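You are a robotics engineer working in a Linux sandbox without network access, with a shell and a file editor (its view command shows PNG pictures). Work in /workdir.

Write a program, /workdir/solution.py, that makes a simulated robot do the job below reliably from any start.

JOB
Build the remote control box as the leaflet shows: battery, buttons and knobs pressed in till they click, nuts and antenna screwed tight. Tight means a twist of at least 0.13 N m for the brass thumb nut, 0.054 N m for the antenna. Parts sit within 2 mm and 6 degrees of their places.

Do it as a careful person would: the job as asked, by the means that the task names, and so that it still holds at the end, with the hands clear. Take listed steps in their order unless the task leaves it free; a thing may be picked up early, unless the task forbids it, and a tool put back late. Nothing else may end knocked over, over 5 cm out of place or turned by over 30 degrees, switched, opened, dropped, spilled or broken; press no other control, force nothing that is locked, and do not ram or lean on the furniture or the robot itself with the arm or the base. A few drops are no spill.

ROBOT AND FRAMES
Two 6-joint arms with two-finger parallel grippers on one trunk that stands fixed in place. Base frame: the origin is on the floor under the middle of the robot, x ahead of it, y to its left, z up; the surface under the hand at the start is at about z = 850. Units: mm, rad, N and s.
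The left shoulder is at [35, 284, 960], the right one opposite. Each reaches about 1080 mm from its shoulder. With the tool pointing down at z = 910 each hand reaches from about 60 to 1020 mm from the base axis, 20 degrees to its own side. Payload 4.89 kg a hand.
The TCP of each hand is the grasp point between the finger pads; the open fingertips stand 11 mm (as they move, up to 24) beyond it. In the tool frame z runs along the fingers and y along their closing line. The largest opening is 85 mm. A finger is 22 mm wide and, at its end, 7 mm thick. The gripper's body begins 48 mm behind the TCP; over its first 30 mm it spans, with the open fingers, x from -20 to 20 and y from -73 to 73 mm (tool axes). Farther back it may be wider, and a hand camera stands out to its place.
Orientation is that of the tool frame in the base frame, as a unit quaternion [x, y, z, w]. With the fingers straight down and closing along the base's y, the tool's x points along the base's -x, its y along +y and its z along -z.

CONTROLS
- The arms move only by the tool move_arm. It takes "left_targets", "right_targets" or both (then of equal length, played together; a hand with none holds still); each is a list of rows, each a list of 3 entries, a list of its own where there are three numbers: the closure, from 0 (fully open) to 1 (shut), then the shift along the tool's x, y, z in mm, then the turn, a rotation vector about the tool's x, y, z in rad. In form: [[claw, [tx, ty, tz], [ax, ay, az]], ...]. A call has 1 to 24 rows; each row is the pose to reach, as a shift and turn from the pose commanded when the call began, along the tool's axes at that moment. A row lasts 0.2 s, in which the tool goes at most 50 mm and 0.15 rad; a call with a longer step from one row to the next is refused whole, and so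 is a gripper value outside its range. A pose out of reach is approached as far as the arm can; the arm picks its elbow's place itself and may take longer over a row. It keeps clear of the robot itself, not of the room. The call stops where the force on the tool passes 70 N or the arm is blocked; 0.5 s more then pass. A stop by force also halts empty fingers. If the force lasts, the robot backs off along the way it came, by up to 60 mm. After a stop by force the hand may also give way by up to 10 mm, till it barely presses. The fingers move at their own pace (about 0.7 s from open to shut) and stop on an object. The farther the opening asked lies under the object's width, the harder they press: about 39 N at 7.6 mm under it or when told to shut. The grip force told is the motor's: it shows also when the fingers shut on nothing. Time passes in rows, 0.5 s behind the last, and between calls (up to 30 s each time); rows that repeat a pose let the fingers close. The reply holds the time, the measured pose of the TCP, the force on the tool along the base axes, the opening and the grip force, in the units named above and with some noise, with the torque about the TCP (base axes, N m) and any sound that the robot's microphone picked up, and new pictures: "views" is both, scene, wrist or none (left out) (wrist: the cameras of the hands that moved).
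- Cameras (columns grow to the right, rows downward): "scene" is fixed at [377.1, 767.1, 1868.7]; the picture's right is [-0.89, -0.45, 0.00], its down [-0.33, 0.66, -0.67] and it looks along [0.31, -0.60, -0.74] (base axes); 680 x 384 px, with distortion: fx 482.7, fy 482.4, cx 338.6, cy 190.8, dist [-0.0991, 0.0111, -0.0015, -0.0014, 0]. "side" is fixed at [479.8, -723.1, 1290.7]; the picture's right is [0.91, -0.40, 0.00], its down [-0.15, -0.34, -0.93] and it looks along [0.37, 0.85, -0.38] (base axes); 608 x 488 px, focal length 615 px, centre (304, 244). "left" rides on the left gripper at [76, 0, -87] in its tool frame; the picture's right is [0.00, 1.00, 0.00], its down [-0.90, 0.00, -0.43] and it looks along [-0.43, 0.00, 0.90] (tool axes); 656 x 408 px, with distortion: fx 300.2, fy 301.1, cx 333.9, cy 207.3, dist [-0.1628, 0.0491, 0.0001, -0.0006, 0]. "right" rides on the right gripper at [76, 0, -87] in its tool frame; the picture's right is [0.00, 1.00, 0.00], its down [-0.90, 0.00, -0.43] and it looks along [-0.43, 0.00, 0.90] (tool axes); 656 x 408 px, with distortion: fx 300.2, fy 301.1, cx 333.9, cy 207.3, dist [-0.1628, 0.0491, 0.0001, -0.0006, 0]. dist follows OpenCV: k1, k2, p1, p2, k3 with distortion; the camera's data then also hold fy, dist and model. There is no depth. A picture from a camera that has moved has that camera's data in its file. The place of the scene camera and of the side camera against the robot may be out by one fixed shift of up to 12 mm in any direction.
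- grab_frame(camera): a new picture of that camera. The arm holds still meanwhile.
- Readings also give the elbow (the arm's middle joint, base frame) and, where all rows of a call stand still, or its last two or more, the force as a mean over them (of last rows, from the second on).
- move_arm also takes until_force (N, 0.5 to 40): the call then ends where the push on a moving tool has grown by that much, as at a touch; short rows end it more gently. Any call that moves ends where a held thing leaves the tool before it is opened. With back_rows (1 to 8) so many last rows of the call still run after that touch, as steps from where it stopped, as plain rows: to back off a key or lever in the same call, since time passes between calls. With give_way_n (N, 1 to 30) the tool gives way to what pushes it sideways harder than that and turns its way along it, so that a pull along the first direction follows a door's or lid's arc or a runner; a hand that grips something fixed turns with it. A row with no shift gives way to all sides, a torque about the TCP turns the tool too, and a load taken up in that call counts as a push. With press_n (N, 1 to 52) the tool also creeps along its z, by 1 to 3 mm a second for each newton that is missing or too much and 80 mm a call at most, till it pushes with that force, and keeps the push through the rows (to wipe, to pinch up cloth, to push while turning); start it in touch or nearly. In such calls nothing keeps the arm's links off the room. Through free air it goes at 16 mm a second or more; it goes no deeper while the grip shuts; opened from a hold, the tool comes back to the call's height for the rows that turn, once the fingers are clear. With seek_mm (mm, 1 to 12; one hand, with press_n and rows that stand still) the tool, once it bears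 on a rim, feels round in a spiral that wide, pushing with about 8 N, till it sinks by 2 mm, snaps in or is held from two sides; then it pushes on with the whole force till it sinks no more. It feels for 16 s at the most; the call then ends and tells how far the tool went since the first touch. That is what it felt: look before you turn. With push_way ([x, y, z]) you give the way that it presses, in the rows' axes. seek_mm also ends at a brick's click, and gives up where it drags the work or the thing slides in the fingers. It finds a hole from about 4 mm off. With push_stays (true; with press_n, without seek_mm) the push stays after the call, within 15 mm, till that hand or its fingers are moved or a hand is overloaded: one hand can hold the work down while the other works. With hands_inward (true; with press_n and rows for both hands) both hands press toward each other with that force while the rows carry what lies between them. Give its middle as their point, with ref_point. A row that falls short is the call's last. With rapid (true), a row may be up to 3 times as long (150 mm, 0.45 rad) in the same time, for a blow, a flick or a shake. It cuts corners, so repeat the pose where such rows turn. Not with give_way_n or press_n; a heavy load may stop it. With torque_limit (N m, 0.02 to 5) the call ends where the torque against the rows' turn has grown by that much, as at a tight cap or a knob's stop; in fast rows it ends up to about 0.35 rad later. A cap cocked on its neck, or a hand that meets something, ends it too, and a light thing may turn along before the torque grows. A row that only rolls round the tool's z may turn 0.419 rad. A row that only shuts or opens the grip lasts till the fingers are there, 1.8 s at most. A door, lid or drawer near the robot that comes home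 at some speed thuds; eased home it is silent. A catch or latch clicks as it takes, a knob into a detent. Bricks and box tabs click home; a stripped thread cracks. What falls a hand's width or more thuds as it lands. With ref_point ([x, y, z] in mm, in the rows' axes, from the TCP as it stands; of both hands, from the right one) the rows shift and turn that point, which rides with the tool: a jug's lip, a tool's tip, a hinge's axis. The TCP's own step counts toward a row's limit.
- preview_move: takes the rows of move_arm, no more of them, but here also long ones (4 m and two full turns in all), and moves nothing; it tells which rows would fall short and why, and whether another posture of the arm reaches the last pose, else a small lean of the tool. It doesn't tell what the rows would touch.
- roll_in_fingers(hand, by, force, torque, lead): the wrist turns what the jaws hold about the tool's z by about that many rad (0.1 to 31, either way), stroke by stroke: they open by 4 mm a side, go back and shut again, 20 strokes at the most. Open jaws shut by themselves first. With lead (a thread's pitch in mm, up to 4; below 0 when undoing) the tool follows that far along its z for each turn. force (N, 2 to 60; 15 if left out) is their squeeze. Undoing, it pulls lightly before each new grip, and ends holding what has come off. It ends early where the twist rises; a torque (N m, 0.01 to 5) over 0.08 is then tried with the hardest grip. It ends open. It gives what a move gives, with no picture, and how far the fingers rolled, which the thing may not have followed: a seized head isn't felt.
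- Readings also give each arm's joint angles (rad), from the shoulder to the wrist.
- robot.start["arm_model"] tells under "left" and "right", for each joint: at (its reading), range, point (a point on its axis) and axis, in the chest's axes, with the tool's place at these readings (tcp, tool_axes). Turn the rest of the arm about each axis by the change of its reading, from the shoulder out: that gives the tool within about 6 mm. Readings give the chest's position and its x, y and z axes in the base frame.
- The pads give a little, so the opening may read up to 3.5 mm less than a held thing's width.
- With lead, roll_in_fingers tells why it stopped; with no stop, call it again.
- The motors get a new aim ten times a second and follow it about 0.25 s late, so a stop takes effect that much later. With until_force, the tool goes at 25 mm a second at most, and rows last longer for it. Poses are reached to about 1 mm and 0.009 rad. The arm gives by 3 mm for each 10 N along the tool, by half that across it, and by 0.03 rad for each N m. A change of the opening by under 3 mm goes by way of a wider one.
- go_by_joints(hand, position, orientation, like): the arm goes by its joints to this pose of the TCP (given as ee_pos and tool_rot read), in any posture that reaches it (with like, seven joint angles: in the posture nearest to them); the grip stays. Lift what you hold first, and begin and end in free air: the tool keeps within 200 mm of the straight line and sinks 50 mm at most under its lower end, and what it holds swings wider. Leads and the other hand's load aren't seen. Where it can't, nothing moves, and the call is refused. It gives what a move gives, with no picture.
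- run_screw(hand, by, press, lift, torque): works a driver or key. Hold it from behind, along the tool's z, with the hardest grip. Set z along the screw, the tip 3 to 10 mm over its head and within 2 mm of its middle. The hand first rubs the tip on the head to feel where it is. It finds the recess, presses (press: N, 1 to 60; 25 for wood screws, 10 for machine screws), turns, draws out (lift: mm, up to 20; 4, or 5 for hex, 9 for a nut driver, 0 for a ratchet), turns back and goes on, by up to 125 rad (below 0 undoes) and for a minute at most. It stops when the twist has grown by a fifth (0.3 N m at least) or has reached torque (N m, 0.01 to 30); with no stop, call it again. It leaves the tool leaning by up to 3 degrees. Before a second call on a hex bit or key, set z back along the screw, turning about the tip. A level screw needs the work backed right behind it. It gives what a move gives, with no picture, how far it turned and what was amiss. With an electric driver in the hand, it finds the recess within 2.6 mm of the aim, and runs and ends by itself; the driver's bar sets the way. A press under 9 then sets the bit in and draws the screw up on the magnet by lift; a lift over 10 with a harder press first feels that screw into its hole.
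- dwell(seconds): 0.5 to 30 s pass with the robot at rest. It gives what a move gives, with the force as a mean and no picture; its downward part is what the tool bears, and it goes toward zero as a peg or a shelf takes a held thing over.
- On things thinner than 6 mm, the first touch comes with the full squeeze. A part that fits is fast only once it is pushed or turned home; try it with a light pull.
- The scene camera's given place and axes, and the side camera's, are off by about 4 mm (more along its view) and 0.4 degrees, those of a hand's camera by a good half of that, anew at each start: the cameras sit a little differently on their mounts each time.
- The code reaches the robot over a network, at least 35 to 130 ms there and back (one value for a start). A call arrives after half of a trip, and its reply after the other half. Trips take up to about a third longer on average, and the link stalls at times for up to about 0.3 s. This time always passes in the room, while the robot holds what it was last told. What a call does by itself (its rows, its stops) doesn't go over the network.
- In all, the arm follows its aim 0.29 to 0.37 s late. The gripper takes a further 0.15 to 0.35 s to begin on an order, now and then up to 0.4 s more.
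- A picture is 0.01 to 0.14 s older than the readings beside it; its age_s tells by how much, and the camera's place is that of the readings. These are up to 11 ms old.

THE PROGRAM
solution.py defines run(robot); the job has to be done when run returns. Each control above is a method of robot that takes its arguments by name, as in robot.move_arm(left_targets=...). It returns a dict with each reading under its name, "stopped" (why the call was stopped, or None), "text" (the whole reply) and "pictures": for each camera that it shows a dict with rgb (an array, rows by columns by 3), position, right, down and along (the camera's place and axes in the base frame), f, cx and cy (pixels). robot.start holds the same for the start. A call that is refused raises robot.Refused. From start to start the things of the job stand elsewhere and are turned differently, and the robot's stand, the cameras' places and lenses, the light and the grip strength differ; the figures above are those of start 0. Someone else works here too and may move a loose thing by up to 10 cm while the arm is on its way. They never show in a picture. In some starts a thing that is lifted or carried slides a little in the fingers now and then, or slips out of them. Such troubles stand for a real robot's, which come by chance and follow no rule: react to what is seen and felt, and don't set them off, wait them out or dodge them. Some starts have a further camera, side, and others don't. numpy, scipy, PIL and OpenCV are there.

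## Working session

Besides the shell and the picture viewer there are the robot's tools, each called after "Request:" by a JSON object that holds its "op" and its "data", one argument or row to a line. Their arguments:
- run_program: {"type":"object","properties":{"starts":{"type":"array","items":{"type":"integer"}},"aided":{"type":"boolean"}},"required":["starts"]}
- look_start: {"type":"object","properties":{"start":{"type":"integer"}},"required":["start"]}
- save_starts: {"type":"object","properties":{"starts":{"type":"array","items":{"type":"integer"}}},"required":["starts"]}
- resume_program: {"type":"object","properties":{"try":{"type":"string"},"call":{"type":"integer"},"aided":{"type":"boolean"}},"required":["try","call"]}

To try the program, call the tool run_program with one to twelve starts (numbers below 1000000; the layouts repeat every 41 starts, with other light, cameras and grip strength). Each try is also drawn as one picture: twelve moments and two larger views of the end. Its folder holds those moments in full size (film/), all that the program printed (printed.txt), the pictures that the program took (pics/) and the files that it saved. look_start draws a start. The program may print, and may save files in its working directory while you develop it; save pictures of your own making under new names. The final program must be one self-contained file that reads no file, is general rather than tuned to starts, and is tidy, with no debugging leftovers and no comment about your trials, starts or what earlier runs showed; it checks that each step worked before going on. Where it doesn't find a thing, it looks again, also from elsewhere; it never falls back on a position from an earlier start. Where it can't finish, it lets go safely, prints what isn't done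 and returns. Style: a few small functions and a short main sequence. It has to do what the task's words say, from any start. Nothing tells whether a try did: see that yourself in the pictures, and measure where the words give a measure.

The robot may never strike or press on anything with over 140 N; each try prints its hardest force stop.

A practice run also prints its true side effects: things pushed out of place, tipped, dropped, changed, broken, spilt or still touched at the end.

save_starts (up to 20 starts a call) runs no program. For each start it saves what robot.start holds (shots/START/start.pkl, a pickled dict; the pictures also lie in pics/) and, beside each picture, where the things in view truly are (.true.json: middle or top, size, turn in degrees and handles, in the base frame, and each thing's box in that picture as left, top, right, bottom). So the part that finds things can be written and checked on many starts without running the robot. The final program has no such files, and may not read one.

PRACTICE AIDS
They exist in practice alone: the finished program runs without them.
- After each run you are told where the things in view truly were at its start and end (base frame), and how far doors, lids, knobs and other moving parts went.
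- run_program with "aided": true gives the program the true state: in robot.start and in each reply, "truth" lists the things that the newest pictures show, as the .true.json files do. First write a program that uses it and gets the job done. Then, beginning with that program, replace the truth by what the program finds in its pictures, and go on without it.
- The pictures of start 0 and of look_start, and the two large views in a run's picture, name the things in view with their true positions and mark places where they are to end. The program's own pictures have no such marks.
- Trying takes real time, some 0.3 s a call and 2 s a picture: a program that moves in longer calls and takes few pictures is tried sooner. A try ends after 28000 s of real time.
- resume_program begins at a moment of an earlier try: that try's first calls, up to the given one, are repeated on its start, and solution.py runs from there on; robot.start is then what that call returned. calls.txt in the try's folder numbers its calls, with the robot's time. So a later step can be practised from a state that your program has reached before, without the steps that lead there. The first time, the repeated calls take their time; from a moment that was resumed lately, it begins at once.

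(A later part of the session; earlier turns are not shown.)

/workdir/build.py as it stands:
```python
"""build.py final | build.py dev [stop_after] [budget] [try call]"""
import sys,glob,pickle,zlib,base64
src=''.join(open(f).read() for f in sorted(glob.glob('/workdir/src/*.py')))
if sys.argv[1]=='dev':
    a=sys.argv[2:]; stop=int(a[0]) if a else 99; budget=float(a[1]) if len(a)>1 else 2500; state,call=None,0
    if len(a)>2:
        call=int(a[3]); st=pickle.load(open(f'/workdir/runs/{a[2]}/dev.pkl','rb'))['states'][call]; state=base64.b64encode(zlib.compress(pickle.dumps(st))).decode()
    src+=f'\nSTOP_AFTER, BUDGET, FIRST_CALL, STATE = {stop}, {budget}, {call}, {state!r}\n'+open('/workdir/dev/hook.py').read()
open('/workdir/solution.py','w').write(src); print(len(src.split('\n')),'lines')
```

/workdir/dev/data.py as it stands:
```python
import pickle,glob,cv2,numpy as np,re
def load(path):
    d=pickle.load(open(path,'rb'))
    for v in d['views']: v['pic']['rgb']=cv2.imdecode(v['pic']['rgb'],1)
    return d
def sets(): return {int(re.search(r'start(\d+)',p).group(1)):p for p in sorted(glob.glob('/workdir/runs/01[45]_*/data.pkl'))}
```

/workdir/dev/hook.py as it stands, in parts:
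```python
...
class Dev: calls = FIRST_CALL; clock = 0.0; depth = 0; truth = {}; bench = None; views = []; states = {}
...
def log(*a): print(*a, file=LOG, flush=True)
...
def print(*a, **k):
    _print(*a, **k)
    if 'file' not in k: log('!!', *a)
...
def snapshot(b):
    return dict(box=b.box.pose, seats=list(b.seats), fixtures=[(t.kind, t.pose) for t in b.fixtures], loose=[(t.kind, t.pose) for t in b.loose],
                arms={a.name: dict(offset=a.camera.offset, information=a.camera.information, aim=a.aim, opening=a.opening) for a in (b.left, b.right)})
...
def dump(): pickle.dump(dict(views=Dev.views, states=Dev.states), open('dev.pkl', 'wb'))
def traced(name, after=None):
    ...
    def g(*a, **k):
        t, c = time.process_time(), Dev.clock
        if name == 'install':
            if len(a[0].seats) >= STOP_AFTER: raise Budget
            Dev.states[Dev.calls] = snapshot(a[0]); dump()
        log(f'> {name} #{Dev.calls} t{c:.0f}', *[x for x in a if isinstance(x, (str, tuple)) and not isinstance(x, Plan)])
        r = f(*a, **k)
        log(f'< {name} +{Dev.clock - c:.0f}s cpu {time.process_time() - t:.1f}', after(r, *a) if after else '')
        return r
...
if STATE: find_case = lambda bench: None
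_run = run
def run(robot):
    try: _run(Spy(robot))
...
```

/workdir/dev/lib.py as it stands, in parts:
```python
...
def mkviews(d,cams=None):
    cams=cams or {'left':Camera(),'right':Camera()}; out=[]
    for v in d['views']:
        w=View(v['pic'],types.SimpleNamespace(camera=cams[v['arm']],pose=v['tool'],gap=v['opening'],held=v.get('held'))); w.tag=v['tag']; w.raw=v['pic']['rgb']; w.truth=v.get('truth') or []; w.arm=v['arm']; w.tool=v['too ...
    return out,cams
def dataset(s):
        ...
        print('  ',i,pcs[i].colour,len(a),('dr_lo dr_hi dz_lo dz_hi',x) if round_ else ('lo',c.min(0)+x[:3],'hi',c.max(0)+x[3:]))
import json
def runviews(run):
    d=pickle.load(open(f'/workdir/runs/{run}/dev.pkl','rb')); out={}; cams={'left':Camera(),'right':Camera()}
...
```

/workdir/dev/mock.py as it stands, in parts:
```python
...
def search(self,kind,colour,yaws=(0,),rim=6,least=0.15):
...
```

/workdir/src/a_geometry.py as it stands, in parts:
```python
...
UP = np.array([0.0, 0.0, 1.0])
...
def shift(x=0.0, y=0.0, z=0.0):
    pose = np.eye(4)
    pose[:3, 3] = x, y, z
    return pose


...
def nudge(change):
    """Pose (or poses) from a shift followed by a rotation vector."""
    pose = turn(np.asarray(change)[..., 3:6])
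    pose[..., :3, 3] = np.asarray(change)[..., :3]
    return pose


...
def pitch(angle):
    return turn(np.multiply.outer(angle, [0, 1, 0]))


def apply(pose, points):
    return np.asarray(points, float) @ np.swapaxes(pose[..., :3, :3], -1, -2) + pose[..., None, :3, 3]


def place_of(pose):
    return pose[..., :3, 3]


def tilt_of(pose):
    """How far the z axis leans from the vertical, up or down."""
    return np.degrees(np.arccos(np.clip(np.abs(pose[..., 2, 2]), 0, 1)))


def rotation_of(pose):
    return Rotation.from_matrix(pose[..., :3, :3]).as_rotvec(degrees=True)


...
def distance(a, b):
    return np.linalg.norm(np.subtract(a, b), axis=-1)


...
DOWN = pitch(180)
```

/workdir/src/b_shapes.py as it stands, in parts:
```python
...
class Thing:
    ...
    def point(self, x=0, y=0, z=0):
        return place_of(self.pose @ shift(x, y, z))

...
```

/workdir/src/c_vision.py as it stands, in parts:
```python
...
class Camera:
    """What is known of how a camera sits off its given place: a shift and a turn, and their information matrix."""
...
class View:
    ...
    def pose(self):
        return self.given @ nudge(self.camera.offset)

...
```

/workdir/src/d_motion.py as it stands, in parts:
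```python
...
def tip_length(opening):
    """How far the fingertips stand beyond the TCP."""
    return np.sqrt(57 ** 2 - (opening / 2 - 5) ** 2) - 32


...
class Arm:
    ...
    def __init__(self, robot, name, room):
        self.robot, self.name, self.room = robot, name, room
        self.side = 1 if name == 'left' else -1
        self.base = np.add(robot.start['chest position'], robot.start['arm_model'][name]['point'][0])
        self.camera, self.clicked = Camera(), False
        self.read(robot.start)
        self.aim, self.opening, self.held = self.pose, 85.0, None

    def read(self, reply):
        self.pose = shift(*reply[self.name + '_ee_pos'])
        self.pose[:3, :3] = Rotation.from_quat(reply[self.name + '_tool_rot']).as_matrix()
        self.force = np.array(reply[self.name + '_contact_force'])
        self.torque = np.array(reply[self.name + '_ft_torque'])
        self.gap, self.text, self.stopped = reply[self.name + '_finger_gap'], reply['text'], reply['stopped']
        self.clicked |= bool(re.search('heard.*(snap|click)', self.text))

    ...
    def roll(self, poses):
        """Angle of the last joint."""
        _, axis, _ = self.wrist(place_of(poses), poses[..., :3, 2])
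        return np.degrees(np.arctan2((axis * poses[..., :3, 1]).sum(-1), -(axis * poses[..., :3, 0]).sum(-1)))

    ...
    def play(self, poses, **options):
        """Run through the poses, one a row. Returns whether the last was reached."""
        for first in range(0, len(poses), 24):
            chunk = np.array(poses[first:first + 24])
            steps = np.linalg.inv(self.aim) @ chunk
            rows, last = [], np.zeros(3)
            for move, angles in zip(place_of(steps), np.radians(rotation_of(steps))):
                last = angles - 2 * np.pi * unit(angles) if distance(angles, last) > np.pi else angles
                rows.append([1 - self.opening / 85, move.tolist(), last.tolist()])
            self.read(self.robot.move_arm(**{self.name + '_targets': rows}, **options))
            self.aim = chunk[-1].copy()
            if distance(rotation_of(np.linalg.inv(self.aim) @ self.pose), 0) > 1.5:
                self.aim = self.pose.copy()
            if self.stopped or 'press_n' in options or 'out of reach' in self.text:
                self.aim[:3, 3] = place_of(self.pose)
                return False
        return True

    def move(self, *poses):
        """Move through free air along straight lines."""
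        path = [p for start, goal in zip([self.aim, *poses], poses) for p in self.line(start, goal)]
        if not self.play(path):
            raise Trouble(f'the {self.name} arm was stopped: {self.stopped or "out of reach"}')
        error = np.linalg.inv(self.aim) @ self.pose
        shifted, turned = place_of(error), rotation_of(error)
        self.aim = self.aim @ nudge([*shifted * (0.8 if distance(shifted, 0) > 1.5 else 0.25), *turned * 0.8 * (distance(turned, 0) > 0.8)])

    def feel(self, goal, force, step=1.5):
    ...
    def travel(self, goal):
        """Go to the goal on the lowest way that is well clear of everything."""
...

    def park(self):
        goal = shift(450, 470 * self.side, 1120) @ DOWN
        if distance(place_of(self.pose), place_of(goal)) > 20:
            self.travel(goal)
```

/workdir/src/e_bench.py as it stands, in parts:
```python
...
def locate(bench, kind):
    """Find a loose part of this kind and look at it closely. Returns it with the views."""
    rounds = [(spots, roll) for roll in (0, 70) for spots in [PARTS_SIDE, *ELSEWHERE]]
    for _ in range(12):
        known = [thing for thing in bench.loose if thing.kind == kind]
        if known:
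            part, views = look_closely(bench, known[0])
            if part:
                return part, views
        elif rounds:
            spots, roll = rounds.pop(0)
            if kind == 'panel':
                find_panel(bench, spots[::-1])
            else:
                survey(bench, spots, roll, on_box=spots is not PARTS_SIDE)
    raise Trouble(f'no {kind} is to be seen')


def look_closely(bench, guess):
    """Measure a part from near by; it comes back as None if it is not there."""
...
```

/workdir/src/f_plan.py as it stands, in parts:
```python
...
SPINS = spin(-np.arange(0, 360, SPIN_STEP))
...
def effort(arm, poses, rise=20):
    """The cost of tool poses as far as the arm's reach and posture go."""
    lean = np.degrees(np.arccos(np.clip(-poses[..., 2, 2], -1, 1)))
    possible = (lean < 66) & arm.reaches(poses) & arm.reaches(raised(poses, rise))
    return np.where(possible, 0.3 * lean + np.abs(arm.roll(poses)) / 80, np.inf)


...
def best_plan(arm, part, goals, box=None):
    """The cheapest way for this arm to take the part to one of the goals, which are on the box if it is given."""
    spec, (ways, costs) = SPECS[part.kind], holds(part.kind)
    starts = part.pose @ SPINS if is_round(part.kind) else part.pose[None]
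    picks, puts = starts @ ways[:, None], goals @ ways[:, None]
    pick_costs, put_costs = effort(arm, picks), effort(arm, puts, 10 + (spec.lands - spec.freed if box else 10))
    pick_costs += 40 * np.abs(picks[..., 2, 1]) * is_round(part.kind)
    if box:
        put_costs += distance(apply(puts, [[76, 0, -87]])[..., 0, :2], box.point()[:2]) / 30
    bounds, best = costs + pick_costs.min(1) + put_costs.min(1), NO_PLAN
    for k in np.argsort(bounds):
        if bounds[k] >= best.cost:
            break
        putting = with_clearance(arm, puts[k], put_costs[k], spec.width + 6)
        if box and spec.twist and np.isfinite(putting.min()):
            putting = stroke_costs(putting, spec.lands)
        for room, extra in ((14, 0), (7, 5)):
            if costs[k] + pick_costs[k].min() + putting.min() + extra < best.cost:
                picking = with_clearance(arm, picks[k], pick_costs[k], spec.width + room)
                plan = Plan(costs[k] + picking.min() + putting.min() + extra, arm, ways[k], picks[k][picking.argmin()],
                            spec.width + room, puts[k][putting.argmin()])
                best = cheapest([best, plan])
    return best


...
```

```bash
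cd /workdir && cat > /tmp/t.py <<'E'
exec(open('/workdir/dev/lib.py').read())
np.set_printoptions(precision=1,suppress=True,linewidth=250,sign=' ')
for s in (0,14):
    d=pickle.load(open(f'/workdir/runs/017_start{s}/track.pkl','rb'))
    for i in range(0,len(d),11):
        g=d[i][1]
        print(d[i][0][:3],f'{tilt_of(g):2.0f}',rotation_of(d[i][2]@np.linalg.inv(g)),' '.join(f'{t[0]}{e[0]:+.1f},{e[1]:+.1f}' for t,a,p,j,c in d[i:i+11] for e in [place_of(p)-place_of(g)]),'z',' '.join(f'{p[2,3]-a[2,3]:+.1f}' for t,a,p,j,c in d[i:i+11:2]))
E
python3 /tmp/t.py; tail -n +13 /tmp/mock_all.txt | grep -v "^the box"
```

```text
tra  0 [ 0.   0.1  0. ] t-0.6,+0.0 s-0.6,-0.1 d-0.5,-0.4 d+0.4,+0.0 d-0.3,+0.7 d+0.1,+0.3 c+0.1,+0.3 c+0.1,+0.3 c-0.1,-0.8 d-0.0,-1.4 d-0.4,-0.6 z +0.8 +1.0 -0.7 +0.6 +0.4 +0.9
tra 15 [ 0.1 -0.   0.1] t+0.2,+0.8 s+0.0,+0.8 d-0.1,+0.8 d+0.0,+0.8 d+0.1,-0.4 d-0.2,-0.2 c-0.2,-0.2 c-0.2,-0.2 c+0.7,+0.3 d+0.3,+1.2 d+0.5,+0.5 z +0.7 +0.5 +0.3 -0.4 -0.3 -0.1
dir  0 [-0.   0.   0.1] d-0.8,+0.5 s-0.7,-0.0 d-1.0,-0.0 d-0.9,-0.1 d+0.2,+0.3 d-0.8,-0.1 c+0.7,-0.2 c-0.0,+0.4 c+0.1,+0.1 d+0.3,+0.3 d+0.3,+0.2 z -0.1 +0.1 +1.0 +0.6 +0.1 +0.4
dir 15 [-0.2  0.  -0. ] d-0.6,-2.3 s-0.2,-2.3 d+0.1,-0.3 d-0.0,-0.2 d+0.8,+0.1 d+0.1,-0.5 c+0.1,-0.5 c+0.4,+1.2 c-0.1,-0.3 d-0.0,-0.3 d-0.1,-0.2 z -0.1 -0.1 +0.0 +0.2 -0.7 -0.1
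tra  0 [ 0.  0.  0.] t+0.0,-0.6 s-0.2,-0.7 d-0.2,-0.6 d+0.7,-0.3 d+0.2,-0.5 d-0.4,+0.1 c-0.4,+0.1 c+0.8,-0.1 c-0.3,-0.5 d-0.3,-0.5 d-0.1,-0.5 z +0.8 +0.4 -0.3 -0.2 +0.0 -0.4
tra 15 [-0.1  0.1  0. ] t+0.8,-1.0 s+0.8,-0.9 d+0.0,-0.1 d+0.5,-0.1 d+0.2,-0.3 d+0.1,-0.3 c+0.2,-0.4 c-0.3,+0.9 c+0.2,+0.1 d+0.3,-0.2 d+0.2,-0.0 z +0.4 +0.6 -0.5 -0.4 -0.3 -0.4
dir  0 [-0.  -0.3  0.1] d+0.5,+0.8 s+0.5,+0.7 d+0.1,+0.5 d+0.0,+0.5 d+0.4,+0.4 d+0.3,+0.0 c-0.4,-0.6 c+0.0,+1.0 c+0.5,+0.0 d+0.2,-0.1 d+1.0,-0.9 z -0.7 -0.9 +0.1 -0.6 +0.3 -0.2
dir 15 [-0.  -0.  -0.1] d+0.8,-0.7 s+1.0,-0.6 d+0.2,+0.3 d+0.5,+0.2 d+0.5,+0.3 d+0.4,-0.1 c+0.4,-0.1 c-0.0,+1.1 c+0.1,-0.8 d-0.2,-0.0 d-0.0,-0.9 z +0.4 +0.6 -0.3 -0.3 -0.3 +0.0
tra  0 [-0.   0.1  0.2] t+0.3,-0.1 s+0.1,-0.2 d+0.3,+0.0 d+0.2,+0.1 d+0.3,-0.2 d+0.1,+0.1 c+0.2,+0.1 c+0.2,+0.1 c+0.2,+0.1 d-0.8,-0.4 d-0.7,-0.4 z -0.7 -0.2 +0.3 -0.5 -0.5 -0.1
tra 15 [ 0.1  0.1 -0.2] t+0.3,-1.1 s+0.2,-1.0 d+1.4,-0.7 d+0.5,-1.0 d+0.5,-0.0 d+0.1,-0.0 c+0.0,-0.1 c+0.0,-0.1 c+0.6,+1.1 d+1.1,-0.2 d+0.6,+0.9 z +0.8 -0.2 +0.0 -0.3 -0.2 -0.6
tra  0 [ 0.2  0.1  0. ] t+0.3,-0.2 s+0.2,-0.4 d-0.0,-0.4 d+0.1,-0.2 d+0.2,-0.2 d-0.8,+0.0 c+0.4,-0.4 c+0.4,-0.4 c+0.3,+0.7 d+0.2,+0.7 d+0.2,+0.6 z +0.2 -0.7 +0.6 +0.2 +0.1 +0.6
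tra 15 [ 0.   0.1 -0. ] t-0.5,+0.5 s-0.6,+0.5 d-0.1,-0.7 d-0.4,-0.5 d+0.2,+0.0 d+0.1,-0.1 c+0.1,-0.1 c+0.1,-0.1 c+0.1,-0.1 d-1.2,+0.2 d-0.7,+0.2 z +0.2 -0.7 -0.3 -0.3 -0.3 -0.6
dir  0 [ 0.1 -0.2 -0.1] d+0.1,-0.5 s+0.3,-0.7 d+0.2,-0.2 d+0.2,-0.3 d+0.1,-0.2 d+0.1,-0.4 c+0.1,-0.4 c+0.2,+0.6 c+0.2,+0.6 d-0.0,-0.2 d+0.2,-0.4 z -1.4 -1.1 -0.4 -0.3 -0.1 +0.1
dir 15 [-0.3  0.  -0.1] d-0.9,-0.6 s-0.5,-0.9 d-0.4,-0.1 d-0.2,+0.1 d-0.5,-0.1 d-0.4,-0.0 c+0.6,-0.3 c-0.6,+0.1 c+0.9,-0.3 d+0.8,-0.2 d+0.6,-0.1 z -0.4 -0.3 -0.6 -0.3 -0.5 -1.0
tra  0 [-0.2  0.1  0.1] t+0.6,-0.5 s+0.5,-0.5 d+0.5,-0.4 d+0.6,-0.4 d-0.2,-0.2 d-0.5,-0.1 c+0.5,-0.4 c-0.2,+0.7 c-0.1,-0.6 d-0.1,-0.3 d-0.3,-0.8 z -0.8 -0.8 +0.1 -0.8 -0.7 -0.8
tra 15 [ 0.3  0.   0.2] t-0.3,-1.2 s-0.2,-1.2 d-0.1,-0.4 d+0.1,-0.5 d+1.0,-0.8 d+0.2,-0.7 c+0.1,+0.3 c+0.3,-0.6 c-0.6,+0.2 d-0.1,+0.4 d-0.4,+0.1 z -0.2 -0.8 -0.2 -0.8 -0.7 -0.9
dir  0 [-0.1 -0.1  0.2] d+0.2,-1.1 s+0.2,-1.1 d+0.1,-1.1 d+0.1,-1.1 d+0.4,-1.1 d+0.5,+0.0 c-0.7,-0.7 c-0.3,+0.1 c+0.8,+0.2 d+0.5,+0.0 d+0.7,+0.1 z -0.7 -0.7 -0.4 -0.6 -0.4 -1.0
dir 15 [-0.1  0.1 -0.1] d-0.3,-0.7 s-0.3,-0.7 d+0.4,-0.7 d+0.6,-0.0 d+0.6,-0.1 d+0.5,+0.1 c+0.5,+0.1 c-0.4,-0.9 c-0.1,+0.3 d-0.0,+0.2 d+0.1,+0.2 z -0.5 -1.1 -0.5 -0.7 -0.6 -0.6
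tra  0 [ 0.1  0.2  0.1] t-0.5,+0.2 s-0.6,+0.1 d+0.3,+0.1 d+0.3,-0.1 d+0.4,+0.0 d+0.0,+0.2 c+0.0,-0.9 c+0.3,+0.1 c+0.3,+0.1 d+0.0,+0.2 d+0.1,+0.3 z -1.4 -1.0 -1.3 -1.1 -0.9 -0.5
tra 15 [ 0.   0.2  0.1] t+0.8,-0.3 s+0.9,-0.3 d+1.0,-0.4 d+1.0,-0.3 d-0.2,+0.1 d+0.2,-0.2 c+0.2,-0.2 c+0.2,-0.2 c-0.7,+0.9 d-0.4,+0.8 d-0.1,+0.7 z -0.6 -0.4 -1.1 -1.0 -0.7 -1.1
== start 7 clock 836 calls 355 pics 63 cpu 70 not home []
== start 8 clock 983 calls 407 pics 71 cpu 72 not home []
== start 9 clock 885 calls 407 pics 63 cpu 64 not home []
== start 10 clock 969 calls 401 pics 63 cpu 74 not home []
== start 11 clock 860 calls 369 pics 67 cpu 48 not home []
```

```bash
cd /workdir && pkill -f dev/mock.py; python3 - <<'E'
def sub(p,a,b):
    s=open(p).read(); assert s.count(a)==1,(p,a,s.count(a)); open(p,'w').write(s.replace(a,b))
p='src/d_motion.py'
sub(p,"""            self.aim = chunk[-1].copy()
            if distance(rotation_of(np.linalg.inv(self.aim) @ self.pose), 0) > 1.5:
                self.aim = self.pose.copy()
            if self.stopped or 'press_n' in options or 'out of reach' in self.text:
                self.aim[:3, 3] = place_of(self.pose)
                return False
        return True
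""","""            way, self.aim = place_of(chunk[-1]) - place_of(self.aim), chunk[-1]
            if 'press_n' in options or re.search('measured one|out of reach', self.text):
                self.aim = self.pose
                return False
            if self.stopped:
                self.aim = shift(*way * ((place_of(self.pose) - place_of(self.aim)) @ way) / (way @ way + 1e-9)) @ self.aim
                return False
        return True
""")
sub(p,'''        """Move through free air along straight lines."""''','''        """Move through free air along straight lines. The arm scatters about its aim, so a small miss counts for little."""''')
sub(p,"""        shifted, turned = place_of(error), rotation_of(error)
        self.aim = self.aim @ nudge([*shifted * (0.8 if distance(shifted, 0) > 1.5 else 0.25), *turned * 0.8 * (distance(turned, 0) > 0.8)])
""","""        error = np.append(place_of(error), rotation_of(error))
        self.aim = self.aim @ nudge(error if np.abs(error / [4, 4, 4, 1, 1, 1]).max() > 1 else 0.12 * error)
""")
sub(p,"shift(450, 470 * self.side, 1120)","shift(320, 600 * self.side, 1120)")
p='src/f_plan.py'
sub(p,"""    return np.where(possible, 0.3 * lean + np.abs(arm.roll(poses)) / 80, np.inf)""",
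"""    across = np.maximum(0, -arm.side * poses[..., 1, 3] - 50)
    return np.where(possible, 0.3 * lean + np.abs(arm.roll(poses)) / 80 + across / 20, np.inf)""")
sub(p,"""    bounds, best = costs + pick_costs.min(1)""","""    costs += 6 * arm.is_parked()
    bounds, best = costs + pick_costs.min(1)""")
p='src/d_motion.py'
sub(p,"""    def park(self):
        goal = shift(320, 600 * self.side, 1120) @ DOWN
        if distance(place_of(self.pose), place_of(goal)) > 20:
            self.travel(goal)
""","""    def is_parked(self):
        return distance(place_of(self.pose), place_of(self.parking)) < 20

    def park(self):
        if not self.is_parked():
            self.travel(self.parking)
""")
sub(p,"""        self.camera, self.clicked = Camera(), False
""","""        self.camera, self.clicked, self.parking = Camera(), False, shift(320, 600 * self.side, 1120) @ DOWN
""")
p='src/e_bench.py'
sub(p,"""            part, views = look_closely(bench, known[0])
""","""            part, views = look_closely(bench, min(known, key=lambda thing: distance(thing.point(), bench.box.point())))
""")
p='src/g_steps.py'
sub(p,"""    leans = np.arange(-45, 46, 5)
    edges = nudge(np.column_stack([np.zeros((len(leans), 6))]))
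    edges[:, 0, 3], edges[:, 2, 3] = 10.5 * np.sign(leans), -tip_length(0)
    poses = (shift(*top) @ SPINS[:, None] @ pitch(leans) @ DOWN @ edges).reshape(-1, 4, 4)
""","""    ways = [pitch(lean) @ DOWN @ shift(10.5 * np.sign(lean), 0, -tip_length(0)) for lean in range(-45, 46, 5)]
    poses = (shift(*top) @ SPINS[:, None] @ ways).reshape(-1, 4, 4)
""")
sub(p,"""        height = arm.pose[2, 3] - pose[2, 3]
""","")
p='dev/hook.py'
sub(p,"""            if len(a[0].seats) >= STOP_AFTER: raise Budget
            Dev.states[Dev.calls] = snapshot(a[0]); dump()
""","""            Dev.states[Dev.calls] = snapshot(a[0]); dump()
            if len(a[0].seats) >= STOP_AFTER: raise Budget
""")
sub(p,"_run = run\n","""_persist = persist
def persist(bench, action, *a):
    n = [0]
    def limited(bench, *a):
        n[0] += 1
        if n[0] > 3 and action is install:
            log('!! GIVING UP', a); bench.seats.append(a[1]); return
        action(bench, *a)
    return _persist(bench, limited if SKIP else action, *a)
_run = run
""")
sub('build.py',"""FIRST_CALL, STATE = {stop}, {budget}, {call}, {state!r}""","""FIRST_CALL, STATE, SKIP = {stop}, {budget}, {call}, {state!r}, {"NOSKIP" not in __import__("os").environ}""")
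sub('dev/lib.py',"""    for v in d['views']:
        f=f"/workdir/runs/{run}/pics/{v['call']:03d}_{v['arm']}"; out[v['call']]=(f,v)
""","""    fs=sorted([f[:-4] for f in glob.glob(f'/workdir/runs/{run}/pics/*.png') if not os.path.basename(f).startswith('000') and ('left' in f or 'right' in f)],key=lambda f:int(os.path.basename(f).split('_')[0]))
    for f,v in zip(fs[len(fs)-len(d['views']):],d['views']): out[v['call']]=(f,v)
""")
sub('dev/lib.py',"import json\n","import json,os\n")
E
grep -n "pitch(lean) @ DOWN @ shift" src/g_steps.py; python3 - <<'E'
import os; os.chdir('/workdir')
exec(open('/workdir/dev/lib.py').read())
for lean in (20,-20):
    P=pitch(lean) @ DOWN @ shift(10.5 * np.sign(lean), 0, -tip_length(0))
    print(apply(P,[[11,0,tip_length(0)],[-11,0,tip_length(0)]]))
E
timeout 500 python3 dev/mock.py 8 2>&1 | tail -3
```

```text
98:    ways = [pitch(lean) @ DOWN @ shift(10.5 * np.sign(lean), 0, -tip_length(0)) for lean in range(-45, 46, 5)]
[[-20.2    0.     7.35]
 [  0.47   0.    -0.17]]
[[-0.47  0.   -0.17]
 [20.2   0.    7.35]]
the box is built
== start 8 clock 901 calls 391 pics 71 cpu 65 not home []
```

```bash
cd /workdir && python3 build.py dev 99 1400
```

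```text
1360 lines
```

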